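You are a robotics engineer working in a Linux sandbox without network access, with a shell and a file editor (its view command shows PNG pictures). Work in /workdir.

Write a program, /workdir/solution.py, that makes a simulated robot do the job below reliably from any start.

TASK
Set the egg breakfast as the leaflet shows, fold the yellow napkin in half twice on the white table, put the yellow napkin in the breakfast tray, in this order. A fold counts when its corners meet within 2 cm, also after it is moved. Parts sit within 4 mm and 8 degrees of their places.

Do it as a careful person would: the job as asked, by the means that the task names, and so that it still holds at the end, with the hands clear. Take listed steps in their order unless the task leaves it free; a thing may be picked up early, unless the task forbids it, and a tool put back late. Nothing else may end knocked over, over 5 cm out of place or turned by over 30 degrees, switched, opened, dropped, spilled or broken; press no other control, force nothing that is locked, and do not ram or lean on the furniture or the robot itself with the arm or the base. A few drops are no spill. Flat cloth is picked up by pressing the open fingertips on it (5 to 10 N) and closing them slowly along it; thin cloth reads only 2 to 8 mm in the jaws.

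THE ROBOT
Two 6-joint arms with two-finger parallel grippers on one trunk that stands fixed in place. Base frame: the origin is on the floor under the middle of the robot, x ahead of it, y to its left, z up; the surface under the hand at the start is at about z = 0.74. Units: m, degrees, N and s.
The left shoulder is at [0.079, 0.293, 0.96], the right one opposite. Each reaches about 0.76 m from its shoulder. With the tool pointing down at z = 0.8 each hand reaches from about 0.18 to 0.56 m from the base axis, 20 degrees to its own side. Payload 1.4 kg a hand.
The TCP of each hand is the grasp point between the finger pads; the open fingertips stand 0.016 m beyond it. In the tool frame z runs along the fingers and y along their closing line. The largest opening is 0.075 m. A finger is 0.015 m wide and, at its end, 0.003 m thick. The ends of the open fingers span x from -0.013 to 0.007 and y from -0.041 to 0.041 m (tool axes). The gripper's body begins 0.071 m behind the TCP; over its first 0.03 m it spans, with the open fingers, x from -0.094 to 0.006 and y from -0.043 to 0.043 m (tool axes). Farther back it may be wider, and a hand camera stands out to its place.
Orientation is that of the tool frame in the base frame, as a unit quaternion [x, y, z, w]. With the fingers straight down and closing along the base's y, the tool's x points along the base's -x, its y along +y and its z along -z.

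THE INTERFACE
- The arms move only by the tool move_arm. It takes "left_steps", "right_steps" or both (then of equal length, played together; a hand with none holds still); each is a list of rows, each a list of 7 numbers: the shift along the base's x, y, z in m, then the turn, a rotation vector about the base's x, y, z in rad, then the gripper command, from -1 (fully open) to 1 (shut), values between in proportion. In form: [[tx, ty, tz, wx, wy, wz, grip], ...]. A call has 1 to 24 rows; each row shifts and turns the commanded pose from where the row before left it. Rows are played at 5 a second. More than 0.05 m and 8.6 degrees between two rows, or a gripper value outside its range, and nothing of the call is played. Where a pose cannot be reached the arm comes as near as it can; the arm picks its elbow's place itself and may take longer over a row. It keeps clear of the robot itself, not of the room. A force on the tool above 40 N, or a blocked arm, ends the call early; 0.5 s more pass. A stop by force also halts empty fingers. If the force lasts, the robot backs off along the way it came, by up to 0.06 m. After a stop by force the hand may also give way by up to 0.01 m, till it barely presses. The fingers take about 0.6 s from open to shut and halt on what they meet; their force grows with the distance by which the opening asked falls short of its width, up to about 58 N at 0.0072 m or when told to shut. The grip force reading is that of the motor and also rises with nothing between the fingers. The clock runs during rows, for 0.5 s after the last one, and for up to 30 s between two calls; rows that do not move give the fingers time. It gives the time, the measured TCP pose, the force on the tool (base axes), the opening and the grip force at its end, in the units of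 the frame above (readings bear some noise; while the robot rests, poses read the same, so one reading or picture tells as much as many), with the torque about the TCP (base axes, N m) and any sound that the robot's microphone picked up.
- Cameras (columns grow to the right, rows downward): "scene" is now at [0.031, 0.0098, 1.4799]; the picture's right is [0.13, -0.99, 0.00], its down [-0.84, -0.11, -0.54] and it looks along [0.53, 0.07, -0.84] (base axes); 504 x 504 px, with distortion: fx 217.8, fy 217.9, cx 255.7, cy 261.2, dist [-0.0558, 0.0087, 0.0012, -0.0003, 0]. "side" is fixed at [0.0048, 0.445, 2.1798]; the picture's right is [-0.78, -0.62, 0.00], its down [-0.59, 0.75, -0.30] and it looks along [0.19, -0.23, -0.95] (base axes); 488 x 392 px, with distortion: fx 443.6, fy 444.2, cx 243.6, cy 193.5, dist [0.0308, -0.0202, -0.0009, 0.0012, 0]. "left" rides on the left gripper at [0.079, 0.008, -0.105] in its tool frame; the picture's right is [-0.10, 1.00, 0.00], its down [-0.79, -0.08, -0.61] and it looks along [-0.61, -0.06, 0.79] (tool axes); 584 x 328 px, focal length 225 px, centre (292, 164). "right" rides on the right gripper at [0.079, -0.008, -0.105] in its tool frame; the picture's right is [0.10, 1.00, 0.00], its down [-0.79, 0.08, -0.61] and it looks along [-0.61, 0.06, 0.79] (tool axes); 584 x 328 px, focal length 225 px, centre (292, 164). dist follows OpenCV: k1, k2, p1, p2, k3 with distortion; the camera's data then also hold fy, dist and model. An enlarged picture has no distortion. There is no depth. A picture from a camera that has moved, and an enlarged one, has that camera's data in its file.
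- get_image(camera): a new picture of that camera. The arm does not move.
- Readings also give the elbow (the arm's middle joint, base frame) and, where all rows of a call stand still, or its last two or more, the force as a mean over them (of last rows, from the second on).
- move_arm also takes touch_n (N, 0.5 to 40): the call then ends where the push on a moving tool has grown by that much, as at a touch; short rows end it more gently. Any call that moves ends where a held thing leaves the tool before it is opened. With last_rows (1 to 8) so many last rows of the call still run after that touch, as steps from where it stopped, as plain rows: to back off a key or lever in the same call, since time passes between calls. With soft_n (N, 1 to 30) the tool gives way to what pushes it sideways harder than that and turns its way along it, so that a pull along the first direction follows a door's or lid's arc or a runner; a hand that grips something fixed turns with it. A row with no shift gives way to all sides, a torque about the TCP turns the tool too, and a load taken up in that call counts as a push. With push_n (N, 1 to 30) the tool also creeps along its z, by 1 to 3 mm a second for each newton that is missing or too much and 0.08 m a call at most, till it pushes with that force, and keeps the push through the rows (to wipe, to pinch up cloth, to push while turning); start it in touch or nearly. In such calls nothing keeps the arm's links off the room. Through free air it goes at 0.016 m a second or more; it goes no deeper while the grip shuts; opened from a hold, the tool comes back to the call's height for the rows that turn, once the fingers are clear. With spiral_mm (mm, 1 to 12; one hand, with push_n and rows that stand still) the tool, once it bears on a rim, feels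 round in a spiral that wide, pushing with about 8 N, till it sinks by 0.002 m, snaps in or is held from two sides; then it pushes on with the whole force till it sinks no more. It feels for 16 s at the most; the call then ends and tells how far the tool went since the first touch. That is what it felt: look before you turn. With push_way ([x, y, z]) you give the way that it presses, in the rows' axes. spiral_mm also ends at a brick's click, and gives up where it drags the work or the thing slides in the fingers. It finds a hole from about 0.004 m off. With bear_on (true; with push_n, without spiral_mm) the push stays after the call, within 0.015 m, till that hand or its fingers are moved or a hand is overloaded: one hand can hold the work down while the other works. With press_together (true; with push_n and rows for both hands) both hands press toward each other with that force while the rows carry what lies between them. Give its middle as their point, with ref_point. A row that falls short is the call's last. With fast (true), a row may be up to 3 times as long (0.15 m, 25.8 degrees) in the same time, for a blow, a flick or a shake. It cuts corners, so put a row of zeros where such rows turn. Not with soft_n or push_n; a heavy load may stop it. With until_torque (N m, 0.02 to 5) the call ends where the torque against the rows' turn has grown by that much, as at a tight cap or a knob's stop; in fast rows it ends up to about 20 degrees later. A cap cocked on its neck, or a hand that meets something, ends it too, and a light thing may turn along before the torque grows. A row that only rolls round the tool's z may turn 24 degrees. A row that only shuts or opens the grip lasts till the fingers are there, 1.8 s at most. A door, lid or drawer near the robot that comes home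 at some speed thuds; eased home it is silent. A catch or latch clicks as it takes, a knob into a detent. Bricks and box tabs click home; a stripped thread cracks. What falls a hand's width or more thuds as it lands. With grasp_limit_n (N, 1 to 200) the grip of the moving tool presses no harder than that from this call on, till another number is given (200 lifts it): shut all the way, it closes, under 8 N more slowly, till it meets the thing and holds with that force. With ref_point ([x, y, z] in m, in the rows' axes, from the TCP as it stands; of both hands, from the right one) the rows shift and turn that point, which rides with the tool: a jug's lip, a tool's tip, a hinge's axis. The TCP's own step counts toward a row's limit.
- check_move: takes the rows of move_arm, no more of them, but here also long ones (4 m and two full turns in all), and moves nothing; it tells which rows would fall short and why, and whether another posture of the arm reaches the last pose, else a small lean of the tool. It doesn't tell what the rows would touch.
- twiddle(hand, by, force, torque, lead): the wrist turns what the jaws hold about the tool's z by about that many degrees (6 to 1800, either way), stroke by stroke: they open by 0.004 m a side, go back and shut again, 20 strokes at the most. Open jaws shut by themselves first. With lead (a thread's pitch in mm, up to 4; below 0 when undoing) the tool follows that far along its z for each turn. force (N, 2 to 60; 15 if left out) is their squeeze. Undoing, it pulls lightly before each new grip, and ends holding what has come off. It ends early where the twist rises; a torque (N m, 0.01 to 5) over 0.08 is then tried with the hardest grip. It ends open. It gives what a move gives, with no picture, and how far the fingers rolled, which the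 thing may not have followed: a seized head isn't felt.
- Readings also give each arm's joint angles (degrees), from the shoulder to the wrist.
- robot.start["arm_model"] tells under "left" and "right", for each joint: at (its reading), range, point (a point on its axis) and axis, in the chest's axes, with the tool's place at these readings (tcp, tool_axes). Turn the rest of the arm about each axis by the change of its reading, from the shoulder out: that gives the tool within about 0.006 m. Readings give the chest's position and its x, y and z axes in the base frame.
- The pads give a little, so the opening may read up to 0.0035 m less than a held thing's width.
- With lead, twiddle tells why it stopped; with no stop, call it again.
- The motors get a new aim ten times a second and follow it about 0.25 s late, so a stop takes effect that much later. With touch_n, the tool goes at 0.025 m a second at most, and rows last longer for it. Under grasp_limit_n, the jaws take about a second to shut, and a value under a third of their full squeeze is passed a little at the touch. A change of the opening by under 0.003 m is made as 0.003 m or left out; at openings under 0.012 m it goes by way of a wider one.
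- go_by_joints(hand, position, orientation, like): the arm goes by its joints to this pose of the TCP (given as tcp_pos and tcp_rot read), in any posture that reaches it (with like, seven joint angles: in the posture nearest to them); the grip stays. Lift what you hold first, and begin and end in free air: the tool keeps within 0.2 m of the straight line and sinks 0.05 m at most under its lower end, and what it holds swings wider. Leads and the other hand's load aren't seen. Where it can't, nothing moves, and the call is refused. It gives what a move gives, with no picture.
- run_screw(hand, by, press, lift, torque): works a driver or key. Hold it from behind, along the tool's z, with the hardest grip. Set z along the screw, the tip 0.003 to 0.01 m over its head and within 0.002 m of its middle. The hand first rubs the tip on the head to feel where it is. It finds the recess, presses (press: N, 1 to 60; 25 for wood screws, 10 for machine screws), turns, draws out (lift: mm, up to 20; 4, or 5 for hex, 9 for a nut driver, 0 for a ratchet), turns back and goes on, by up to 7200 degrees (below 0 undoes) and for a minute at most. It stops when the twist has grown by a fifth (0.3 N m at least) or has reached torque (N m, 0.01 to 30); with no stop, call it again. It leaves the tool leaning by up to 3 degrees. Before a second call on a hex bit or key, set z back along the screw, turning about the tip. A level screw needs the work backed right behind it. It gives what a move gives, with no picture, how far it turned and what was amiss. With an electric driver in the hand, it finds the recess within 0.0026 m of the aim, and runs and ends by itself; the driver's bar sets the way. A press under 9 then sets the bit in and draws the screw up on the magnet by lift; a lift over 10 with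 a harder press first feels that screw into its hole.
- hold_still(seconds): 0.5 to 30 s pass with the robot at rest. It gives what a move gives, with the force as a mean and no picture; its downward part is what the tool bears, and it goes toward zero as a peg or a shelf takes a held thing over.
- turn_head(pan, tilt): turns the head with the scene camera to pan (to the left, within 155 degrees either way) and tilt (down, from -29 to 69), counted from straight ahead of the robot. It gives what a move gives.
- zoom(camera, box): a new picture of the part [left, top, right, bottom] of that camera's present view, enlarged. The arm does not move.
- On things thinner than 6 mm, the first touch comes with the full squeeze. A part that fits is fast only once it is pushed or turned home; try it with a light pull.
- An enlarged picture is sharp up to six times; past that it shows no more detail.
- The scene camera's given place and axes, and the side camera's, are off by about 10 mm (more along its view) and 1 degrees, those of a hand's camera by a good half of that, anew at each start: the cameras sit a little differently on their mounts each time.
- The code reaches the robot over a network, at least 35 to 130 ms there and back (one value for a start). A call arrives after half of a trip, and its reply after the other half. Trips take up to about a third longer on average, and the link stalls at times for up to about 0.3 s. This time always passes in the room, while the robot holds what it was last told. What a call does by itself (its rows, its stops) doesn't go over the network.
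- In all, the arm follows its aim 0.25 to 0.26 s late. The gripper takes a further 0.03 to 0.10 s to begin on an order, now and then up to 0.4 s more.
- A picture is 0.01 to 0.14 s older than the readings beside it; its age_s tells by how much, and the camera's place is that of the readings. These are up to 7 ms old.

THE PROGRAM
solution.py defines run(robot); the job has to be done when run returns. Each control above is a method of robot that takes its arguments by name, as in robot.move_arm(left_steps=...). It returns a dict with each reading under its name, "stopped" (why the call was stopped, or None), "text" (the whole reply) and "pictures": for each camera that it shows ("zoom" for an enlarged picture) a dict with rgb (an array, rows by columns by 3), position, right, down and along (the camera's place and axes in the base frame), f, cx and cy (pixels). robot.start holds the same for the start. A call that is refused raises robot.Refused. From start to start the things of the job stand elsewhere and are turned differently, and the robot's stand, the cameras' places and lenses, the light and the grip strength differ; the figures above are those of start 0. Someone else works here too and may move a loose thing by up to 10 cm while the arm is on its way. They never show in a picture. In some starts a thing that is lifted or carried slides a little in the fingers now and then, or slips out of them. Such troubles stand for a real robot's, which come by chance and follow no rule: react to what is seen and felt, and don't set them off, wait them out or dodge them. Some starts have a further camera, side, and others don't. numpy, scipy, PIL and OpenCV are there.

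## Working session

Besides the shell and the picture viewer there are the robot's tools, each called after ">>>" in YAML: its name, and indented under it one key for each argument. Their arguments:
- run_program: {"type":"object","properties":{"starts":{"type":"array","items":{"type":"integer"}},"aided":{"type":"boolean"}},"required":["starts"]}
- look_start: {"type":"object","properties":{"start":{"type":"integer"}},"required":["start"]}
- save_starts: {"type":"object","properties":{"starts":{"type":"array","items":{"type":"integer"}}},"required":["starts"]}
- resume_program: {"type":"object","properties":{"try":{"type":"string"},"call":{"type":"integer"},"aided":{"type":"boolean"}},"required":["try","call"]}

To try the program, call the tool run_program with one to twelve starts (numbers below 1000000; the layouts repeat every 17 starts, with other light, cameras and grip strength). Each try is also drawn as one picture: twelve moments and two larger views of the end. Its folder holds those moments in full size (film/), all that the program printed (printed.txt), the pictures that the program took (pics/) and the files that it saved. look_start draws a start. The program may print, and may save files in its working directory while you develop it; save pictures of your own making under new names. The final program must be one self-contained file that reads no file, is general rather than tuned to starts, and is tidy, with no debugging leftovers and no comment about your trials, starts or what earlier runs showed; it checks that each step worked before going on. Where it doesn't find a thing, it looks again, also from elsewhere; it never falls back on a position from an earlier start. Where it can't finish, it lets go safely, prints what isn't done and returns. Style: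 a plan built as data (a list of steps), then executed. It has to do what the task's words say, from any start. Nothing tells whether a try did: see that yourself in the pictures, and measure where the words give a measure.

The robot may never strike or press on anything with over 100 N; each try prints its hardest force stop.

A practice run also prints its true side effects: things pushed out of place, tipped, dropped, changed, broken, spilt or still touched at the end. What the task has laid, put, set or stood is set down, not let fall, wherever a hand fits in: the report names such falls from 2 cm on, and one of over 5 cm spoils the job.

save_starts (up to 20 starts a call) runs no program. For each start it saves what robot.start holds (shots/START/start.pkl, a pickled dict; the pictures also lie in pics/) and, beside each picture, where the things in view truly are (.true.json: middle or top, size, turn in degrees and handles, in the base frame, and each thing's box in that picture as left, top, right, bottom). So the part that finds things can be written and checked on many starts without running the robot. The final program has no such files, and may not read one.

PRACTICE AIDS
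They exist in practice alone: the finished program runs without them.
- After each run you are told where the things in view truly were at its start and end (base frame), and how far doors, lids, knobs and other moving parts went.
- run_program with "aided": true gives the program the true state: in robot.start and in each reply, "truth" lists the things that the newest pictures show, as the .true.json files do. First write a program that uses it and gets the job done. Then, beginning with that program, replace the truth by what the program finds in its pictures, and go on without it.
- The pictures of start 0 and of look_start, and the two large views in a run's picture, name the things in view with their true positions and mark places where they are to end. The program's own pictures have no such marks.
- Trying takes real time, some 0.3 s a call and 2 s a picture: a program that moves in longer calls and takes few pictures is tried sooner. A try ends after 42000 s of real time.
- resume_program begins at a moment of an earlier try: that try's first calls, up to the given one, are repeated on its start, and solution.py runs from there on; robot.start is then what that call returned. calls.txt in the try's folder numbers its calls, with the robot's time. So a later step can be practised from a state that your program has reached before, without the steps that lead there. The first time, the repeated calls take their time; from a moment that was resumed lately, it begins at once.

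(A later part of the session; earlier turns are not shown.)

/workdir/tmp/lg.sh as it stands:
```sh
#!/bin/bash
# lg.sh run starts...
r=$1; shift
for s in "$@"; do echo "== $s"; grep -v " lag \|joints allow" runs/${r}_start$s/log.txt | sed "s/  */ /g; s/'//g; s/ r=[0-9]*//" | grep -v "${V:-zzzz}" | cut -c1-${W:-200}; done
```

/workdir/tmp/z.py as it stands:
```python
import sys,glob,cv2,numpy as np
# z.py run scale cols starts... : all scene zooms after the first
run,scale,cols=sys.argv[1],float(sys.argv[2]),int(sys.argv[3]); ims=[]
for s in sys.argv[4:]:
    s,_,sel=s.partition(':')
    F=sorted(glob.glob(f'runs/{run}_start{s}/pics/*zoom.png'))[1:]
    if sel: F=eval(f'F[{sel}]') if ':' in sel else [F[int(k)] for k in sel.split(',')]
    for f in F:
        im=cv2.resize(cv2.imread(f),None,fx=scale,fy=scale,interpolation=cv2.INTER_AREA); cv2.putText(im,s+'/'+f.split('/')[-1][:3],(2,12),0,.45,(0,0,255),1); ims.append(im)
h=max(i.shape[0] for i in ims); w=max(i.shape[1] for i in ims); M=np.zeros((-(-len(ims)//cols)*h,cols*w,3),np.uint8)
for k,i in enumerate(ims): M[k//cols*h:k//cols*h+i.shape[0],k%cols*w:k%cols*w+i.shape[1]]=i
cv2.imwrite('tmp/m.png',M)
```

>>> run_program:
  starts: [1,3,4,5,6,7,8,9,10,13,14,16]
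  aided: true

```text
start 1: the program ran to its end; ended at 102 s after 51 calls; force stops 0; side effects: et napkin is still touched; picture: runs/020_start1/film.png
truly, at the start (base frame, m): breakfast tray middle [0.444, -0.028, 0.751], turned -95.0 degrees; egg cup middle [0.431, -0.229, 0.765], turned -87.0 degrees; brown boiled egg middle [0.509, -0.293, 0.776], turned -87.0 degrees; egg cup middle [0.434, -0.297, 0.765], turned -87.0 degrees; white boiled egg middle [0.424, -0.413, 0.768], turned 34.0 degrees; salt shaker middle [0.58, -0.22, 0.772], turned -87.0 degrees; pepper shaker middle [0.584, -0.288, 0.772], turned -87.0 degrees; wooden egg spoon middle [0.353, -0.268, 0.756], turned -87.0 degrees; yellow napkin middle [0.444, 0.319, 0.742], its own corners [[0.623, 0.143, 0.74], [0.624, 0.496, 0.74], [0.264, 0.493, 0.74], [0.263, 0.144, 0.74]], 100% lying open; white table top [0.596, -0.19, 0.74], turned 90.0 degrees; breakfast tray top [0.387, -0.024, 0.746], turned -95.0 degrees; egg cup tray middle [0.457, -0.261, 0.748], turned -87.0 degrees
truly, at the end (base frame, m): breakfast tray middle [0.444, -0.028, 0.751], turned -95.0 degrees; egg cup middle [0.431, -0.229, 0.765], turned -87.0 degrees; brown boiled egg middle [0.509, -0.293, 0.776], turned -87.0 degrees; egg cup middle [0.434, -0.297, 0.765], turned -87.0 degrees; white boiled egg middle [0.424, -0.413, 0.768], turned 34.0 degrees; salt shaker middle [0.58, -0.22, 0.772], turned -87.0 degrees; pepper shaker middle [0.584, -0.288, 0.772], turned -87.0 degrees; wooden egg spoon middle [0.353, -0.268, 0.756], turned -87.0 degrees; yellow napkin middle [0.531, 0.36, 0.788], its own corners [[0.688, 0.208, 0.74], [0.653, 0.563, 0.741], [0.46, 0.407, 0.944], [0.419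, 0.206, 0.758]], 63% lying open; white table top [0.596, -0.19, 0.74], turned 90.0 degrees; breakfast tray top [0.387, -0.024, 0.746], turned -95.0 degrees
Traceback (most recent call last):
  File "solution.py", line 885, in run
    try: fn(rec)
         ~~^^^^^
  File "solution.py", line 1324, in run
    hold(R,trace(c,R,lambda:Q[1] if FAKE else now()[3],e,f,entry,depth,pitch,slant),e,f,1)
           ~~~~~^^^^^^^^^^^^^^^^^^^^^^^^^^^^^^^^^^^^^^^^^^^^^^^^^^^^^^^^^^^^^^^^^^^
  File "solution.py", line 1274, in trace
    if a.gap<.3*MM or a.gap>12*MM: raise Trouble('no grip')
                                   ^^^^^^^^^^^^^^^^^^^^^^^^
<run_path>.Trouble: no grip

start 3: the program ran to its end; ended at 150 s after 74 calls; force stops 0; side effects: et napkin is still touched; picture: runs/020_start3/film.png
truly, at the start (base frame, m): breakfast tray middle [0.502, -0.083, 0.751], turned -82.0 degrees; egg cup middle [0.483, -0.276, 0.765], turned -90.0 degrees; brown boiled egg middle [0.47, -0.344, 0.772], turned -161.0 degrees; egg cup middle [0.489, -0.45, 0.761], turned -88.0 degrees; white boiled egg middle [0.558, -0.276, 0.776], turned -90.0 degrees; salt shaker middle [0.633, -0.276, 0.772], turned -90.0 degrees; pepper shaker middle [0.633, -0.344, 0.772], turned -90.0 degrees; wooden egg spoon middle [0.403, -0.311, 0.756], turned -90.0 degrees; yellow napkin middle [0.484, 0.279, 0.742], its own corners [[0.669, 0.109, 0.74], [0.657, 0.463, 0.74], [0.298, 0.447, 0.74], [0.309, 0.098, 0.74]], 100% lying open; white table top [0.646, -0.24, 0.74], turned 90.0 degrees; breakfast tray top [0.445, -0.091, 0.746], turned -82.0 degrees; egg cup tray middle [0.508, -0.31, 0.748], turned -90.0 degrees
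truly, at the end (base frame, m): breakfast tray middle [0.502, -0.083, 0.751], turned -82.0 degrees; egg cup middle [0.483, -0.276, 0.765], turned -90.0 degrees; brown boiled egg middle [0.47, -0.344, 0.772], turned -161.0 degrees; egg cup middle [0.489, -0.45, 0.761], turned -88.0 degrees; white boiled egg middle [0.558, -0.276, 0.776], turned -90.0 degrees; salt shaker middle [0.633, -0.276, 0.772], turned -90.0 degrees; pepper shaker middle [0.633, -0.344, 0.772], turned -90.0 degrees; wooden egg spoon middle [0.403, -0.311, 0.756], turned -90.0 degrees; yellow napkin middle [0.573, 0.282, 0.743], its own corners [[0.415, 0.184, 0.74], [0.631, 0.458, 0.74], [0.604, 0.454, 0.75], [0.411, 0.181, 0.743]], 47% lying open; white table top [0.646, -0.24, 0.74], turned 90.0 degrees; breakfast tray top [0.445, -0.091, 0.746], turned -82.0 degrees
Traceback (most recent call last):
  File "solution.py", line 885, in run
    try: fn(rec)
         ~~^^^^^
  File "solution.py", line 1330, in run
    Q=shift(c,L,strip(K),np.array([.365,c.left-.225]),35); c.park(L); c.shots('turned')
  File "solution.py", line 1241, in shift
    c.body.robot.say('plan',f'J{J:.1f} turn {turn/DEG:.0f} {w/DEG:.0f} bulge {b}',mm(path[0]-Q[0]),mm(path[0]),mm(path[-1])); haul(c,a,path)
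                                                                                                                              ~~~~^^^^^^^^^^
  File "solution.py", line 1236, in haul
    a.push=np.zeros(3); body.move({a:[put(p1+z*Z,B[:3,:3],END) for z in (.001,.004,.01,.025,.045,.06)]},free=False)
                        ~~~~~~~~~^^^^^^^^^^^^^^^^^^^^^^^^^^^^^^^^^^^^^^^^^^^^^^^^^^^^^^^^^^^^^^^^^^^^^^^^^^^^^^^^^^
  File "solution.py", line 646, in move
    raise Trouble(f'the {arm.side} arm cannot reach there')
<run_path>.Trouble: the left arm cannot reach there

start 4: the program ran to its end; ended at 56 s after 24 calls; force stops 0; side effects: et napkin is still touched; picture: runs/020_start4/film.png
truly, at the start (base frame, m): breakfast tray middle [0.393, -0.063, 0.751], turned -92.0 degrees; egg cup middle [0.384, -0.296, 0.765], turned 29.0 degrees; brown boiled egg middle [0.45, -0.438, 0.768], turned 110.0 degrees; egg cup middle [0.37, -0.423, 0.761], turned -35.0 degrees; white boiled egg middle [0.461, -0.27, 0.776], turned -89.0 degrees; salt shaker middle [0.536, -0.268, 0.772], turned -89.0 degrees; pepper shaker middle [0.537, -0.336, 0.772], turned -89.0 degrees; wooden egg spoon middle [0.306, -0.308, 0.756], turned -89.0 degrees; yellow napkin middle [0.409, 0.259, 0.742], its own corners [[0.607, 0.104, 0.74], [0.567, 0.456, 0.74], [0.21, 0.412, 0.74], [0.249, 0.064, 0.74]], 100% lying open; white table top [0.546, -0.24, 0.74], turned 90.0 degrees; breakfast tray top [0.336, -0.061, 0.746], turned -92.0 degrees; egg cup tray middle [0.411, -0.305, 0.748], turned -89.0 degrees
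truly, at the end (base frame, m): breakfast tray middle [0.393, -0.063, 0.751], turned -92.0 degrees; egg cup middle [0.384, -0.296, 0.765], turned 29.0 degrees; brown boiled egg middle [0.45, -0.438, 0.768], turned 110.0 degrees; egg cup middle [0.37, -0.423, 0.761], turned -35.0 degrees; white boiled egg middle [0.461, -0.27, 0.776], turned -89.0 degrees; salt shaker middle [0.536, -0.268, 0.772], turned -89.0 degrees; pepper shaker middle [0.537, -0.336, 0.772], turned -89.0 degrees; wooden egg spoon middle [0.306, -0.308, 0.756], turned -89.0 degrees; yellow napkin middle [0.531, 0.316, 0.74], its own corners [[0.728, 0.156, 0.74], [0.69, 0.503, 0.714], [0.333, 0.472, 0.74], [0.37, 0.12, 0.74]], 100% lying open; white table top [0.546, -0.24, 0.74], turned 90.0 degrees; breakfast tray top [0.336, -0.061, 0.746], turned -92.0 degrees
Traceback (most recent call last):
  File "solution.py", line 885, in run
    try: fn(rec)
         ~~^^^^^
  File "solution.py", line 1319, in run
    Q=shift(c,L,now()[[2,3,0,1]],np.array([max(.335 if c.left>.38 else .345,min(now()[2,0],.36)),c.left+.03]),4); c.shots('brought')
  File "solution.py", line 1241, in shift
    c.body.robot.say('plan',f'J{J:.1f} turn {turn/DEG:.0f} {w/DEG:.0f} bulge {b}',mm(path[0]-Q[0]),mm(path[0]),mm(path[-1])); haul(c,a,path)
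                                                                                                                              ~~~~^^^^^^^^^^
  File "solution.py", line 1236, in haul
    a.push=np.zeros(3); body.move({a:[put(p1+z*Z,B[:3,:3],END) for z in (.001,.004,.01,.025,.045,.06)]},free=False)
                        ~~~~~~~~~^^^^^^^^^^^^^^^^^^^^^^^^^^^^^^^^^^^^^^^^^^^^^^^^^^^^^^^^^^^^^^^^^^^^^^^^^^^^^^^^^^
  File "solution.py", line 646, in move
    raise Trouble(f'the {arm.side} arm cannot reach there')
<run_path>.Trouble: the left arm cannot reach there

start 5: the program ran to its end; ended at 67 s after 31 calls; force stops 0; side effects: none; picture: runs/020_start5/film.png
truly, at the start (base frame, m): breakfast tray middle [0.479, -0.115, 0.751], turned -90.0 degrees; egg cup middle [0.425, -0.315, 0.765], turned -91.0 degrees; brown boiled egg middle [0.51, -0.504, 0.768], turned 26.0 degrees; egg cup middle [0.423, -0.383, 0.765], turned -91.0 degrees; white boiled egg middle [0.5, -0.317, 0.776], turned -91.0 degrees; salt shaker middle [0.575, -0.319, 0.772], turned -91.0 degrees; pepper shaker middle [0.573, -0.387, 0.772], turned -91.0 degrees; wooden egg spoon middle [0.344, -0.348, 0.756], turned -91.0 degrees; yellow napkin middle [0.443, 0.202, 0.742], its own corners [[0.612, 0.016, 0.74], [0.632, 0.369, 0.74], [0.273, 0.386, 0.74], [0.252, 0.038, 0.74]], 100% lying open; white table top [0.596, -0.29, 0.74], turned 90.0 degrees; breakfast tray top [0.421, -0.115, 0.746], turned -90.0 degrees; egg cup tray middle [0.449, -0.35, 0.748], turned -91.0 degrees
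truly, at the end (base frame, m): breakfast tray middle [0.479, -0.115, 0.751], turned -90.0 degrees; egg cup middle [0.425, -0.315, 0.765], turned -91.0 degrees; brown boiled egg middle [0.51, -0.504, 0.768], turned 26.0 degrees; egg cup middle [0.423, -0.383, 0.765], turned -91.0 degrees; white boiled egg middle [0.5, -0.317, 0.776], turned -91.0 degrees; salt shaker middle [0.575, -0.319, 0.772], turned -91.0 degrees; pepper shaker middle [0.573, -0.387, 0.772], turned -91.0 degrees; wooden egg spoon middle [0.344, -0.348, 0.756], turned -91.0 degrees; yellow napkin middle [0.533, 0.288, 0.737], its own corners [[0.705, 0.117, 0.74], [0.706, 0.438, 0.689], [0.348, 0.438, 0.704], [0.358, 0.105, 0.74]], 96% lying open; white table top [0.596, -0.29, 0.74], turned 90.0 degrees; breakfast tray top [0.421, -0.115, 0.746], turned -90.0 degrees
Traceback (most recent call last):
  File "solution.py", line 885, in run
    try: fn(rec)
         ~~^^^^^
  File "solution.py", line 1321, in run
    e,f=axes_of(Q); take2(c,L,Q[0],heading(e+f)/DEG); hold(L,Q[0] if FAKE else now()[2],e,f,-1)
                    ~~~~~^^^^^^^^^^^^^^^^^^^^^^^^^^^
  File "solution.py", line 1253, in take2
    if a.gap<.3*MM or a.gap>12*MM: raise Trouble('no grip')
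                                   ^^^^^^^^^^^^^^^^^^^^^^^^
<run_path>.Trouble: no grip

start 6: the program ran to its end; ended at 101 s after 51 calls; force stops 0; side effects: et napkin is still touched; picture: runs/020_start6/film.png
truly, at the start (base frame, m): breakfast tray middle [0.467, -0.162, 0.751], turned -89.0 degrees; egg cup middle [0.482, -0.537, 0.761], turned -26.0 degrees; brown boiled egg middle [0.508, -0.444, 0.776], turned -90.0 degrees; egg cup middle [0.407, -0.39, 0.765], turned 98.0 degrees; white boiled egg middle [0.407, -0.529, 0.768], turned 108.0 degrees; salt shaker middle [0.583, -0.376, 0.772], turned -90.0 degrees; pepper shaker middle [0.583, -0.444, 0.772], turned -90.0 degrees; wooden egg spoon middle [0.353, -0.41, 0.756], turned -90.0 degrees; yellow napkin middle [0.442, 0.173, 0.742], its own corners [[0.633, 0.011, 0.74], [0.608, 0.363, 0.74], [0.25, 0.334, 0.74], [0.274, -0.014, 0.74]], 100% lying open; white table top [0.596, -0.34, 0.74], turned 90.0 degrees; breakfast tray top [0.409, -0.162, 0.746], turned -89.0 degrees; egg cup tray middle [0.458, -0.41, 0.748], turned -90.0 degrees
truly, at the end (base frame, m): breakfast tray middle [0.467, -0.162, 0.751], turned -89.0 degrees; egg cup middle [0.482, -0.537, 0.761], turned -26.0 degrees; brown boiled egg middle [0.508, -0.444, 0.776], turned -90.0 degrees; egg cup middle [0.407, -0.39, 0.765], turned 98.0 degrees; white boiled egg middle [0.407, -0.529, 0.768], turned 108.0 degrees; salt shaker middle [0.583, -0.376, 0.772], turned -90.0 degrees; pepper shaker middle [0.583, -0.444, 0.772], turned -90.0 degrees; wooden egg spoon middle [0.353, -0.41, 0.756], turned -90.0 degrees; yellow napkin middle [0.525, 0.225, 0.77], its own corners [[0.691,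 0.058, 0.74], [0.68, 0.416, 0.739], [0.413, 0.3, 0.902], [0.338, 0.079, 0.746]], 77% lying open; white table top [0.596, -0.34, 0.74], turned 90.0 degrees; breakfast tray top [0.409, -0.162, 0.746], turned -89.0 degrees
Traceback (most recent call last):
  File "solution.py", line 885, in run
    try: fn(rec)
         ~~^^^^^
  File "solution.py", line 1324, in run
    hold(R,trace(c,R,lambda:Q[1] if FAKE else now()[3],e,f,entry,depth,pitch,slant),e,f,1)
           ~~~~~^^^^^^^^^^^^^^^^^^^^^^^^^^^^^^^^^^^^^^^^^^^^^^^^^^^^^^^^^^^^^^^^^^^
  File "solution.py", line 1274, in trace
    if a.gap<.3*MM or a.gap>12*MM: raise Trouble('no grip')
                                   ^^^^^^^^^^^^^^^^^^^^^^^^
<run_path>.Trouble: no grip

start 7: the program ran to its end; ended at 52 s after 23 calls; force stops 0; side effects: et napkin is still touched; picture: runs/020_start7/film.png
truly, at the start (base frame, m): breakfast tray middle [0.455, -0.119, 0.751], turned -85.0 degrees; egg cup middle [0.497, -0.467, 0.761], turned 11.0 degrees; brown boiled egg middle [0.508, -0.394, 0.776], turned -90.0 degrees; egg cup middle [0.425, -0.366, 0.765], turned 97.0 degrees; white boiled egg middle [0.508, -0.326, 0.776], turned -90.0 degrees; salt shaker middle [0.583, -0.326, 0.772], turned -90.0 degrees; pepper shaker middle [0.583, -0.394, 0.772], turned -90.0 degrees; wooden egg spoon middle [0.353, -0.361, 0.756], turned -90.0 degrees; yellow napkin middle [0.462, 0.224, 0.742], its own corners [[0.63, 0.038, 0.74], [0.651, 0.391, 0.74], [0.292, 0.408, 0.74], [0.271, 0.06, 0.74]], 100% lying open; white table top [0.596, -0.29, 0.74], turned 90.0 degrees; breakfast tray top [0.398, -0.124, 0.746], turned -85.0 degrees; egg cup tray middle [0.458, -0.36, 0.748], turned -90.0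 degrees
truly, at the end (base frame, m): breakfast tray middle [0.455, -0.119, 0.751], turned -85.0 degrees; egg cup middle [0.497, -0.467, 0.761], turned 11.0 degrees; brown boiled egg middle [0.508, -0.394, 0.776], turned -90.0 degrees; egg cup middle [0.425, -0.366, 0.765], turned 97.0 degrees; white boiled egg middle [0.508, -0.326, 0.776], turned -90.0 degrees; salt shaker middle [0.583, -0.326, 0.772], turned -90.0 degrees; pepper shaker middle [0.583, -0.394, 0.772], turned -90.0 degrees; wooden egg spoon middle [0.353, -0.361, 0.756], turned -90.0 degrees; yellow napkin middle [0.528, 0.28, 0.739], its own corners [[0.71, 0.113, 0.74], [0.696, 0.447, 0.701], [0.337, 0.444, 0.73], [0.358, 0.092, 0.74]], 99% lying open; white table top [0.596, -0.29, 0.74], turned 90.0 degrees; breakfast tray top [0.398, -0.124, 0.746], turned -85.0 degrees
Traceback (most recent call last):
  File "solution.py", line 885, in run
    try: fn(rec)
         ~~^^^^^
  File "solution.py", line 1319, in run
    Q=shift(c,L,now()[[2,3,0,1]],np.array([max(.335 if c.left>.38 else .345,min(now()[2,0],.36)),c.left+.03]),4); c.shots('brought')
  File "solution.py", line 1241, in shift
    c.body.robot.say('plan',f'J{J:.1f} turn {turn/DEG:.0f} {w/DEG:.0f} bulge {b}',mm(path[0]-Q[0]),mm(path[0]),mm(path[-1])); haul(c,a,path)
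                                                                                                                              ~~~~^^^^^^^^^^
  File "solution.py", line 1236, in haul
    a.push=np.zeros(3); body.move({a:[put(p1+z*Z,B[:3,:3],END) for z in (.001,.004,.01,.025,.045,.06)]},free=False)
                        ~~~~~~~~~^^^^^^^^^^^^^^^^^^^^^^^^^^^^^^^^^^^^^^^^^^^^^^^^^^^^^^^^^^^^^^^^^^^^^^^^^^^^^^^^^^
  File "solution.py", line 646, in move
    raise Trouble(f'the {arm.side} arm cannot reach there')
<run_path>.Trouble: the left arm cannot reach there

start 8: the program ran to its end; ended at 52 s after 24 calls; force stops 0; side effects: et napkin is still touched; picture: runs/020_start8/film.png
truly, at the start (base frame, m): breakfast tray middle [0.491, -0.028, 0.751], turned -93.0 degrees; egg cup middle [0.416, -0.246, 0.765], turned -81.0 degrees; brown boiled egg middle [0.512, -0.378, 0.763], turned 29.0 degrees; egg cup middle [0.426, -0.313, 0.765], turned -81.0 degrees; white boiled egg middle [0.49, -0.234, 0.776], turned -81.0 degrees; salt shaker middle [0.564, -0.223, 0.772], turned -81.0 degrees; pepper shaker middle [0.574, -0.29, 0.772], turned -81.0 degrees; wooden egg spoon middle [0.342, -0.292, 0.756], turned -81.0 degrees; yellow napkin middle [0.48, 0.325, 0.742], its own corners [[0.667, 0.157, 0.74], [0.651, 0.511, 0.74], [0.292, 0.491, 0.74], [0.307, 0.142, 0.74]], 100% lying open; white table top [0.596, -0.19, 0.74], turned 90.0 degrees; breakfast tray top [0.434, -0.024, 0.746], turned -93.0 degrees; egg cup tray middle [0.445, -0.276, 0.748], turned -81.0 degrees
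truly, at the end (base frame, m): breakfast tray middle [0.491, -0.028, 0.751], turned -93.0 degrees; egg cup middle [0.416, -0.246, 0.765], turned -81.0 degrees; brown boiled egg middle [0.512, -0.378, 0.763], turned 29.0 degrees; egg cup middle [0.426, -0.313, 0.765], turned -81.0 degrees; white boiled egg middle [0.49, -0.234, 0.776], turned -81.0 degrees; salt shaker middle [0.564, -0.223, 0.772], turned -81.0 degrees; pepper shaker middle [0.574, -0.29, 0.772], turned -81.0 degrees; wooden egg spoon middle [0.342, -0.292, 0.756], turned -81.0 degrees; yellow napkin middle [0.519, 0.373, 0.74], its own corners [[0.681, 0.179, 0.74], [0.713, 0.536, 0.737], [0.355, 0.55, 0.71], [0.323, 0.214, 0.74]], 100% lying open; white table top [0.596, -0.19, 0.74], turned 90.0 degrees; breakfast tray top [0.434, -0.024, 0.746], turned -93.0 degrees
Traceback (most recent call last):
  File "solution.py", line 885, in run
    try: fn(rec)
         ~~^^^^^
  File "solution.py", line 1319, in run
    Q=shift(c,L,now()[[2,3,0,1]],np.array([max(.335 if c.left>.38 else .345,min(now()[2,0],.36)),c.left+.03]),4); c.shots('brought')
  File "solution.py", line 1241, in shift
    c.body.robot.say('plan',f'J{J:.1f} turn {turn/DEG:.0f} {w/DEG:.0f} bulge {b}',mm(path[0]-Q[0]),mm(path[0]),mm(path[-1])); haul(c,a,path)
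                                                                                                                              ~~~~^^^^^^^^^^
  File "solution.py", line 1236, in haul
    a.push=np.zeros(3); body.move({a:[put(p1+z*Z,B[:3,:3],END) for z in (.001,.004,.01,.025,.045,.06)]},free=False)
                        ~~~~~~~~~^^^^^^^^^^^^^^^^^^^^^^^^^^^^^^^^^^^^^^^^^^^^^^^^^^^^^^^^^^^^^^^^^^^^^^^^^^^^^^^^^^
  File "solution.py", line 646, in move
    raise Trouble(f'the {arm.side} arm cannot reach there')
<run_path>.Trouble: the left arm cannot reach there

start 9: the program ran to its end; ended at 95 s after 50 calls; force stops 0; side effects: et napkin is still touched; picture: runs/020_start9/film.png
truly, at the start (base frame, m): breakfast tray middle [0.526, -0.123, 0.751], turned -92.0 degrees; egg cup middle [0.513, -0.317, 0.765], turned -172.0 degrees; brown boiled egg middle [0.451, -0.481, 0.768], turned -64.0 degrees; egg cup middle [0.496, -0.393, 0.765], turned -89.0 degrees; white boiled egg middle [0.549, -0.484, 0.768], turned -4.0 degrees; salt shaker middle [0.645, -0.323, 0.772], turned -89.0 degrees; pepper shaker middle [0.646, -0.391, 0.772], turned -89.0 degrees; wooden egg spoon middle [0.416, -0.36, 0.756], turned -89.0 degrees; yellow napkin middle [0.529, 0.217, 0.742], its own corners [[0.695, 0.029, 0.74], [0.72, 0.382, 0.74], [0.361, 0.403, 0.74], [0.336, 0.055, 0.74]], 100% lying open; white table top [0.646, -0.29, 0.74], turned 90.0 degrees; breakfast tray top [0.469, -0.121, 0.746], turned -92.0 degrees; egg cup tray middle [0.521, -0.359, 0.748], turned -89.0 degrees
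truly, at the end (base frame, m): breakfast tray middle [0.526, -0.123, 0.751], turned -92.0 degrees; egg cup middle [0.513, -0.317, 0.765], turned -172.0 degrees; brown boiled egg middle [0.451, -0.481, 0.768], turned -64.0 degrees; egg cup middle [0.496, -0.393, 0.765], turned -89.0 degrees; white boiled egg middle [0.549, -0.484, 0.768], turned -4.0 degrees; salt shaker middle [0.645, -0.323, 0.772], turned -89.0 degrees; pepper shaker middle [0.646, -0.391, 0.772], turned -89.0 degrees; wooden egg spoon middle [0.416, -0.36, 0.756], turned -89.0 degrees; yellow napkin middle [0.553, 0.259, 0.76], its own corners [[0.759, 0.127, 0.74], [0.679, 0.475, 0.726], [0.418, 0.347, 0.909], [0.407, 0.063, 0.74]], 87% lying open; white table top [0.646, -0.29, 0.74], turned 90.0 degrees; breakfast tray top [0.469, -0.121, 0.746], turned -92.0 degrees; egg cup tray middle [0.521, -0.359, 0.748], turned -89.0 degrees
Traceback (most recent call last):
  File "solution.py", line 885, in run
    try: fn(rec)
         ~~^^^^^
  File "solution.py", line 1324, in run
    hold(R,trace(c,R,lambda:Q[1] if FAKE else now()[3],e,f,entry,depth,pitch,slant),e,f,1)
           ~~~~~^^^^^^^^^^^^^^^^^^^^^^^^^^^^^^^^^^^^^^^^^^^^^^^^^^^^^^^^^^^^^^^^^^^
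  File "solution.py", line 1274, in trace
    if a.gap<.3*MM or a.gap>12*MM: raise Trouble('no grip')
                                   ^^^^^^^^^^^^^^^^^^^^^^^^
<run_path>.Trouble: no grip

start 10: the program ran to its end; ended at 100 s after 51 calls; force stops 0; side effects: et napkin is still touched; picture: runs/020_start10/film.png
truly, at the start (base frame, m): breakfast tray middle [0.525, -0.217, 0.751], turned -93.0 degrees; egg cup middle [0.482, -0.416, 0.765], turned -89.0 degrees; brown boiled egg middle [0.56, -0.586, 0.768], turned 35.0 degrees; egg cup middle [0.452, -0.602, 0.761], turned 121.0 degrees; white boiled egg middle [0.512, -0.474, 0.772], turned -4.0 degrees; salt shaker middle [0.632, -0.412, 0.772], turned -89.0 degrees; pepper shaker middle [0.634, -0.48, 0.772], turned -89.0 degrees; wooden egg spoon middle [0.403, -0.453, 0.756], turned -89.0 degrees; yellow napkin middle [0.523, 0.124, 0.742], its own corners [[0.702, -0.053, 0.74], [0.703, 0.3, 0.74], [0.343, 0.298, 0.74], [0.342, -0.052, 0.74]], 100% lying open; white table top [0.646, -0.39, 0.74], turned 90.0 degrees; breakfast tray top [0.467, -0.214, 0.746], turned -93.0 degrees; egg cup tray middle [0.508, -0.449, 0.748], turned -89.0 degrees
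truly, at the end (base frame, m): breakfast tray middle [0.525, -0.217, 0.751], turned -93.0 degrees; egg cup middle [0.482, -0.416, 0.765], turned -89.0 degrees; brown boiled egg middle [0.56, -0.586, 0.768], turned 35.0 degrees; egg cup middle [0.452, -0.602, 0.761], turned 121.0 degrees; white boiled egg middle [0.512, -0.474, 0.772], turned -4.0 degrees; salt shaker middle [0.632, -0.412, 0.772], turned -89.0 degrees; pepper shaker middle [0.634, -0.48, 0.772], turned -89.0 degrees; wooden egg spoon middle [0.403, -0.453, 0.756], turned -89.0 degrees; yellow napkin middle [0.549, 0.15, 0.794], its own corners [[0.73, 0.028, 0.74], [0.633, 0.372, 0.739], [0.466, 0.187, 0.981], [0.429, -0.011, 0.745]], 60% lying open; white table top [0.646, -0.39, 0.74], turned 90.0 degrees; breakfast tray top [0.467, -0.214, 0.746], turned -93.0 degrees
Traceback (most recent call last):
  File "solution.py", line 885, in run
    try: fn(rec)
         ~~^^^^^
  File "solution.py", line 1324, in run
    hold(R,trace(c,R,lambda:Q[1] if FAKE else now()[3],e,f,entry,depth,pitch,slant),e,f,1)
           ~~~~~^^^^^^^^^^^^^^^^^^^^^^^^^^^^^^^^^^^^^^^^^^^^^^^^^^^^^^^^^^^^^^^^^^^
  File "solution.py", line 1274, in trace
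    if a.gap<.3*MM or a.gap>12*MM: raise Trouble('no grip')
                                   ^^^^^^^^^^^^^^^^^^^^^^^^
<run_path>.Trouble: no grip

start 13: the program ran to its end; ended at 66 s after 30 calls; force stops 0; side effects: none; picture: runs/020_start13/film.png
truly, at the start (base frame, m): breakfast tray middle [0.41, -0.108, 0.751], turned 92.0 degrees; egg cup middle [0.356, -0.319, 0.765], turned -115.0 degrees; brown boiled egg middle [0.384, -0.514, 0.768], turned 157.0 degrees; egg cup middle [0.456, -0.465, 0.761], turned 6.0 degrees; white boiled egg middle [0.454, -0.322, 0.776], turned -92.0 degrees; salt shaker middle [0.529, -0.324, 0.772], turned -92.0 degrees; pepper shaker middle [0.527, -0.392, 0.772], turned -92.0 degrees; wooden egg spoon middle [0.298, -0.351, 0.756], turned -92.0 degrees; yellow napkin middle [0.421, 0.199, 0.742], its own corners [[0.6, 0.023, 0.74], [0.601, 0.376, 0.74], [0.24, 0.373, 0.74], [0.24, 0.024, 0.74]], 100% lying open; white table top [0.546, -0.29, 0.74], turned 90.0 degrees; breakfast tray top [0.467, -0.106, 0.746], turned 92.0 degrees; egg cup tray middle [0.403, -0.354, 0.748], turned -92.0 degrees; leaflet middle [0.738, -0.011, 0.873], turned -99.0 degrees
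truly, at the end (base frame, m): breakfast tray middle [0.41, -0.108, 0.751], turned 92.0 degrees; egg cup middle [0.356, -0.319, 0.765], turned -115.0 degrees; brown boiled egg middle [0.384, -0.514, 0.768], turned 157.0 degrees; egg cup middle [0.456, -0.465, 0.761], turned 6.0 degrees; white boiled egg middle [0.454, -0.322, 0.776], turned -92.0 degrees; salt shaker middle [0.529, -0.324, 0.772], turned -92.0 degrees; pepper shaker middle [0.527, -0.392, 0.772], turned -92.0 degrees; wooden egg spoon middle [0.298, -0.351, 0.756], turned -92.0 degrees; yellow napkin middle [0.519, 0.281, 0.739], its own corners [[0.648, 0.067, 0.74], [0.734, 0.414, 0.74], [0.386, 0.443, 0.673], [0.305, 0.151, 0.74]], 97% lying open; white table top [0.546, -0.29, 0.74], turned 90.0 degrees; breakfast tray top [0.467, -0.106, 0.746], turned 92.0 degrees; egg cup tray middle [0.403, -0.354, 0.748], turned -92.0 degrees
Traceback (most recent call last):
  File "solution.py", line 885, in run
    try: fn(rec)
         ~~^^^^^
  File "solution.py", line 1321, in run
    e,f=axes_of(Q); take2(c,L,Q[0],heading(e+f)/DEG); hold(L,Q[0] if FAKE else now()[2],e,f,-1)
                    ~~~~~^^^^^^^^^^^^^^^^^^^^^^^^^^^
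  File "solution.py", line 1253, in take2
    if a.gap<.3*MM or a.gap>12*MM: raise Trouble('no grip')
                                   ^^^^^^^^^^^^^^^^^^^^^^^^
<run_path>.Trouble: no grip

start 14: the program ran to its end; ended at 97 s after 50 calls; force stops 1, the hardest at 102 N; side effects: et napkin is still touched; picture: runs/020_start14/film.png
truly, at the start (base frame, m): breakfast tray middle [0.477, -0.071, 0.751], turned 92.0 degrees; egg cup middle [0.405, -0.352, 0.765], turned 90.0 degrees; brown boiled egg middle [0.398, -0.307, 0.765], turned 53.0 degrees; egg cup middle [0.5, -0.441, 0.761], turned 12.0 degrees; white boiled egg middle [0.428, -0.456, 0.768], turned -26.0 degrees; salt shaker middle [0.583, -0.276, 0.772], turned -90.0 degrees; pepper shaker middle [0.583, -0.344, 0.772], turned -90.0 degrees; wooden egg spoon middle [0.353, -0.311, 0.756], turned -90.0 degrees; yellow napkin middle [0.471, 0.249, 0.742], its own corners [[0.65, 0.073, 0.74], [0.651, 0.426, 0.74], [0.29, 0.423, 0.74], [0.29, 0.074, 0.74]], 100% lying open; white table top [0.596, -0.24, 0.74], turned 90.0 degrees; breakfast tray top [0.535, -0.069, 0.746], turned 92.0 degrees; egg cup tray middle [0.458, -0.31, 0.748], turned -90.0 degrees
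truly, at the end (base frame, m): breakfast tray middle [0.477, -0.071, 0.751], turned 92.0 degrees; egg cup middle [0.405, -0.352, 0.765], turned 90.0 degrees; brown boiled egg middle [0.398, -0.307, 0.765], turned 53.0 degrees; egg cup middle [0.5, -0.441, 0.761], turned 12.0 degrees; white boiled egg middle [0.428, -0.456, 0.768], turned -26.0 degrees; salt shaker middle [0.583, -0.276, 0.772], turned -90.0 degrees; pepper shaker middle [0.583, -0.344, 0.772], turned -90.0 degrees; wooden egg spoon middle [0.353, -0.311, 0.756], turned -90.0 degrees; yellow napkin middle [0.516, 0.303, 0.778], its own corners [[0.703, 0.164, 0.74], [0.634, 0.516, 0.737], [0.426, 0.371, 0.932], [0.35, 0.138, 0.74]], 72% lying open; white table top [0.596, -0.24, 0.74], turned 90.0 degrees; breakfast tray top [0.535, -0.069, 0.746], turned 92.0 degrees
Traceback (most recent call last):
  File "solution.py", line 885, in run
    try: fn(rec)
         ~~^^^^^
  File "solution.py", line 1324, in run
    hold(R,trace(c,R,lambda:Q[1] if FAKE else now()[3],e,f,entry,depth,pitch,slant),e,f,1)
           ~~~~~^^^^^^^^^^^^^^^^^^^^^^^^^^^^^^^^^^^^^^^^^^^^^^^^^^^^^^^^^^^^^^^^^^^
  File "solution.py", line 1274, in trace
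    if a.gap<.3*MM or a.gap>12*MM: raise Trouble('no grip')
                                   ^^^^^^^^^^^^^^^^^^^^^^^^
<run_path>.Trouble: no grip

start 16: the program ran to its end; ended at 155 s after 76 calls; force stops 0; side effects: et napkin is still touched; picture: runs/020_start16/film.png
truly, at the start (base frame, m): breakfast tray middle [0.495, -0.242, 0.751], turned -92.0 degrees; egg cup middle [0.439, -0.506, 0.765], turned 89.0 degrees; brown boiled egg middle [0.508, -0.494, 0.776], turned -90.0 degrees; egg cup middle [0.478, -0.614, 0.761], turned 131.0 degrees; white boiled egg middle [0.508, -0.426, 0.776], turned -90.0 degrees; salt shaker middle [0.583, -0.426, 0.772], turned -90.0 degrees; pepper shaker middle [0.583, -0.494, 0.772], turned -90.0 degrees; wooden egg spoon middle [0.353, -0.461, 0.756], turned -90.0 degrees; yellow napkin middle [0.473, 0.112, 0.742], its own corners [[0.623, -0.089, 0.74], [0.678, 0.26, 0.74], [0.321, 0.312, 0.74], [0.267, -0.033, 0.74]], 100% lying open; white table top [0.596, -0.39, 0.74], turned 90.0 degrees; breakfast tray top [0.437, -0.24, 0.746], turned -92.0 degrees; egg cup tray middle [0.458, -0.46, 0.748], turned -90.0 degrees
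truly, at the end (base frame, m): breakfast tray middle [0.495, -0.242, 0.751], turned -92.0 degrees; egg cup middle [0.439, -0.506, 0.765], turned 89.0 degrees; brown boiled egg middle [0.508, -0.494, 0.776], turned -90.0 degrees; egg cup middle [0.478, -0.614, 0.761], turned 131.0 degrees; white boiled egg middle [0.508, -0.426, 0.776], turned -90.0 degrees; salt shaker middle [0.583, -0.426, 0.772], turned -90.0 degrees; pepper shaker middle [0.583, -0.494, 0.772], turned -90.0 degrees; wooden egg spoon middle [0.353, -0.461, 0.756], turned -90.0 degrees; yellow napkin middle [0.545, 0.124, 0.746], its own corners [[0.416, 0.056, 0.747], [0.619, 0.302, 0.74], [0.599, 0.289, 0.76], [0.392, 0.027, 0.757]], 46% lying open; white table top [0.596, -0.39, 0.74], turned 90.0 degrees; breakfast tray top [0.437, -0.24, 0.746], turned -92.0 degrees; egg cup tray middle [0.458, -0.46, 0.748], turned -90.0 degrees
Traceback (most recent call last):
  File "solution.py", line 885, in run
    try: fn(rec)
         ~~^^^^^
  File "solution.py", line 1330, in run
    Q=shift(c,L,strip(K),np.array([.365,c.left-.225]),35); c.park(L); c.shots('turned')
  File "solution.py", line 1241, in shift
    c.body.robot.say('plan',f'J{J:.1f} turn {turn/DEG:.0f} {w/DEG:.0f} bulge {b}',mm(path[0]-Q[0]),mm(path[0]),mm(path[-1])); haul(c,a,path)
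                                                                                                                              ~~~~^^^^^^^^^^
  File "solution.py", line 1236, in haul
    a.push=np.zeros(3); body.move({a:[put(p1+z*Z,B[:3,:3],END) for z in (.001,.004,.01,.025,.045,.06)]},free=False)
                        ~~~~~~~~~^^^^^^^^^^^^^^^^^^^^^^^^^^^^^^^^^^^^^^^^^^^^^^^^^^^^^^^^^^^^^^^^^^^^^^^^^^^^^^^^^^
  File "solution.py", line 646, in move
    raise Trouble(f'the {arm.side} arm cannot reach there')
<run_path>.Trouble: the left arm cannot reach there
```

```bash
cd /workdir && W=230 tmp/lg.sh 020 3 16; python3 tmp/z.py 020 0.62 5 3
```

```text
== 3
[0 t=0] variant 0.105 0.085 0.2 0.115 0.028 40 30 0.045
[17 t=38] plan J0.4 turn 2 3 bulge 0 [ 239.2 -126.1 0. ] [537.2 320.9 740. ] [579.3 373.9 740. ]
[23 t=54] dragged [l h-11 p88 x[0, -2, -1] m16 g262 c87 a480 J0][l h7 p77 x[0, -11, 0] m19 g281 c87 a480 J1] z23.2 F13.4 g0.0 z24.5 F9.7 g0.0 touch 8.7 wanted [42. 53.] got [48.4 56.9]
[25 t=56] brought [[729, 169, 0], [695, 492, -50], [338, 492, -7], [370, 137, 0]] 0.746
[28 t=64] scooped m22 g66 [(z48.5 F-2.5 g60.5, [0, 0, -1], [l h-48 p27 x[0, 0, 0] m25 g67 c85 a480 J0])]
[29 t=67] taken [l h-48 p27 x[0, 0, 0] m25 g67 c85 a480 J0] z24.8 F2.2 g1.6 tip-corner [ 22.4 -24.8 24.6]
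[31 t=72] raised m19 g67 [(z227.3 F-1.7 g1.6, [-1, -2, -1], [l h-52 p57 x[0, 0, 0] m19 g230 c262 a480 J0])]
[32 t=72] raised [[724, 175, 0], [670, 530, 6], [450, 387, 236], [366, 140, 0]] 0.976
[40 t=88] before entry [[724, 175, 0], [663, 528, 0], [450, 386, 237], [366, 140, 2]] 0.977
[41 t=90] entered m9 g43 [(z52.6 F2.5 g60.1, [0, 0, 0], [r h36 p40 x[0, 1, -2] m8 g24 c26 a134 J0])]
[43 t=93] traced m11 g76 [(z50.5 F-2.8 g60.1, [-2, 1, -2], [r h36 p40 x[0, 1, -2] m8 g24 c26 a134 J0])]
[45 t=93] traced [[726, 177, 0], [660, 529, -1], [451, 386, 237], [394, 133, 3]] 0.977
[48 t=98] trace grip [r h36 p40 x[0, 1, -2] m8 g24 c26 a134 J0]cam1 z50.6 F10.9 g59.7 dz 14.3 z32.9 F1.7 g1.6 corner-tip [ 2.7 -27.8 -11.5] now [-10.3 -20.8 0.5]
[49 t=98] holds [(27.1, 14.2), (18.1, 11.8)]
[50 t=105] hung m7 g72 [(z391.9 F-1.6 g1.6, [-1, 0, 0], [l h-30 p40 x[18, -32, 0] m7 g244 c270 a215 J4]), (z396.3 F-7.7 g1.6, [2, 1, -3], [r h64 p58 x[-5, 5, -12] m7 g234 c270 a214 J0])]
[51 t=105] hung [[378, 117, 40], [409, 470, 58], [366, 435, 399], [353, 103, 387]] 1.139
[52 t=112] laid half m7 g230 [(z196.7 F-1.4 g1.6, [-1, -2, 0], [l h-51 p47 x[11, -20, 0] m8 g315 c211 a251 J2]), (z204.1 F-2.6 g1.6, [2, 2, 2], [r h61 p61 x[-7, 1, -1] m7 g316 c143 a257 J0])]
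[53 t=112] laid half [[365, 108, 0], [431, 461, 0], [563, 415, 199], [541, 79, 192]] 0.939
[56 t=118] came back m7 g89 [(z52.0 F1.1 g1.6, [0, 0, 0], [l h-57 p28 x[0, 0, 0] m25 g120 c60 a231 J0]), (z59.3 F1.3 g1.6, [0, 0, -1], [r h26 p42 x[0, 0, 0] m7 g89 c51 a206 J0])]
[57 t=118] came back [[367, 107, 0], [431, 461, 0], [428, 436, 52], [389, 89, 51]] 03:[-22, 18, -51] 12:[3, 25, -52] 0.792
[59 t=118] by [array([ 3., 25.]), array([-22., 18.])]
[60 t=121] placed m7 g60 [(z24.3 F3.1 g1.6, [-1, -1, -1], [l h-57 p27 x[0, 0, 0] m24 g129 c58 a186 J0]), (z36.0 F2.5 g1.6, [1, 4, 2], [r h24 p40 x[0, 0, -2] m7 g60 c27 a189 J0])]
[61 t=121] placed [[366, 111, 0], [434, 464, 0], [429, 458, 23], [369, 111, 28]] 03:[-3, 0, -28] 12:[5, 6, -23] 0.768
[65 t=126] let go m7 g34 [(z92.4 F-3.3 g15.6, [1, -1, 0], [l h-57 p27 x[0, 0, 0] m10 g129 c129 a188 J0]), (z95.5 F-3.5 g15.6, [-1, -1, -5], [r h25 p39 x[0, 0, -2] m7 g44 c88 a151 J0])]
[68 t=134] FOLD 1 [[365, 110, 0], [434, 463, 0], [413, 447, 12], [361, 106, 5]] 03:[4, 4, -5] 12:[21, 16, -12] 0.758
[68 t=134] plan J6.1 turn -45 -43 bulge -0.08 [ 79.1 250.1 0. ] [442.1 358.1 740. ] [594.9 361.4 740. ]
[74 t=150] dragged [l h0 p90 x[0, 0, 0] m41 g171 c87 a480 J0][l h11 p74 x[-1, -16, 0] m18 g291 c85 a480 J1] z22.7 F9.3 g0.0 z24.7 F9.7 g0.0 touch 9.2 wanted [152.8 3.3] got [162.4 2.1]
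== 16
[0 t=0] variant 0.13 0.1 0.22 0.1 0.034 35 30 0.06
[17 t=37] plan J2.3 turn 13 8 bulge 0 [ 207.5 -193.3 0. ] [528.5 118.7 740. ] [582.2 184.6 740. ]
[23 t=53] dragged [l h-18 p83 x[0, -7, 0] m17 g249 c88 a455 J0][l h-20 p76 x[1, -7, 0] m17 g289 c87 a480 J0] z20.5 F12.4 g0.0 z20.4 F8.7 g0.0 touch 4.6 wanted [53.7 65.9] got [55.8 69.2]
[25 t=55] brought [[707, -10, 0], [706, 348, -8], [346, 339, -4], [350, -9, 0]] 0.758
[29 t=66] scooped m23 g15 [(z45.1 F-2.6 g59.7, [1, 1, 0], [l h-50 p27 x[0, 2, 0] m23 g39 c61 a480 J0])]
[30 t=68] taken [l h-50 p27 x[0, 2, 0] m23 g39 c61 a480 J0] z18.7 F2.8 g1.7 tip-corner [ 21.2 -22.4 15.4]
[32 t=74] raised m24 g41 [(z243.8 F-2.2 g1.7, [0, 1, -1], [l h-53 p57 x[0, 0, 0] m37 g256 c235 a480 J0])]
[33 t=74] raised [[707, -5, 0], [655, 349, 3], [461, 202, 260], [347, -10, 4]] 1.0
[42 t=91] before entry [[704, -5, 0], [655, 348, 4], [462, 201, 260], [344, -4, 2]] 1.0
[43 t=93] entered m10 g31 [(z47.8 F2.5 g60.0, [-1, 1, 1], [r h31 p36 x[1, 0, 0] m9 g12 c17 a203 J0])]
[45 t=95] traced m14 g71 [(z45.8 F-3.5 g60.0, [-3, 2, -1], [r h31 p36 x[1, 0, 0] m9 g12 c17 a203 J0])]
[47 t=95] traced [[707, -3, 0], [649, 350, 2], [462, 200, 261], [416, -28, 18]] 1.001
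[50 t=105] trace grip [r h31 p36 x[1, 0, 0] m9 g12 c17 a203 J0]cam1 z44.5 F15.3 g59.4 dz 7.8 z26.8 F2.6 g2.0 corner-tip [ 15. -29.8 2.6] now [ 19. -17.8 -10.4]
[51 t=105] holds [(23.0, 14.9), (17.7, -21.2)]
[52 t=112] hung m7 g60 [(z419.8 F-3.3 g1.7, [-1, -2, -1], [l h-50 p41 x[14, -18, 0] m7 g253 c235 a280 J2]), (z393.4 F-4.3 g2.0, [-1, 2, 1], [r h56 p62 x[0, 0, 0] m8 g257 c235 a258 J0])]
[53 t=112] hung [[378, -15, 49], [421, 326, 90], [374, 285, 434], [358, -52, 365]] 1.174
[54 t=118] laid half m7 g240 [(z226.1 F-1.9 g1.7, [0, -1, 1], [l h-70 p46 x[6, -8, -1] m7 g316 c230 a285 J0]), (z199.2 F-2.3 g2.0, [-3, 3, 4], [r h64 p64 x[0, 0, 0] m21 g297 c149 a278 J0])]
[55 t=118] laid half [[429, 0, 18], [456, 320, 0], [571, 269, 239], [549, -71, 170]] 0.979
[58 t=123] came back m11 g58 [(z48.0 F1.7 g1.7, [-3, -3, -1], [l h-57 p28 x[0, 0, 0] m27 g131 c59 a299 J0]), (z52.5 F5.3 g2.0, [-2, 2, 1], [r h25 p38 x[0, 0, 0] m14 g58 c36 a295 J0])]
[59 t=123] came back [[407, -4, 13], [463, 314, 0], [437, 283, 56], [400, -58, 32]] 03:[7, 54, -19] 12:[26, 31, -56] 0.796
[61 t=123] by [array([26., 31.]), array([ 7., 35.])]
[62 t=127] placed m14 g40 [(z21.5 F3.3 g1.7, [-3, -2, 1], [l h-56 p27 x[0, 0, 0] m25 g155 c58 a282 J0]), (z30.5 F2.5 g2.0, [0, 3, 4], [r h24 p36 x[0, 0, 0] m15 g40 c9 a285 J0])]
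[63 t=127] placed [[408, 17, 3], [474, 333, 0], [463, 315, 29], [409, -22, 10]] 03:[-1, 39, -7] 12:[11, 18, -29] 0.769
[67 t=132] let go m10 g36 [(z86.5 F-1.8 g15.7, [-2, -1, -2], [l h-56 p27 x[0, 0, 0] m24 g134 c132 a283 J0]), (z90.7 F-4.6 g15.9, [-2, -1, -2], [r h24 p36 x[0, 0, 0] m10 g48 c74 a261 J0])]
[70 t=139] FOLD 1 [[409, 14, 5], [472, 331, 0], [449, 309, 3], [397, -26, 16]] 03:[12, 40, -11] 12:[23, 22, -3] 0.763
[70 t=139] plan J16.0 turn -45 -35 bulge -0.16 [ 84. 274.6 0. ] [487. 268.6 740. ] [605.5 241.9 740. ]
[76 t=155] dragged [l h0 p90 x[0, 0, 0] m34 g217 c87 a480 J0][l h-28 p72 x[9, -16, -9] m16 g301 c79 a480 J2] z19.0 F10.9 g0.0 z19.6 F8.1 g0.0 touch 4.2 wanted [118.5 -26.7] got [125.3 -30.7]
```

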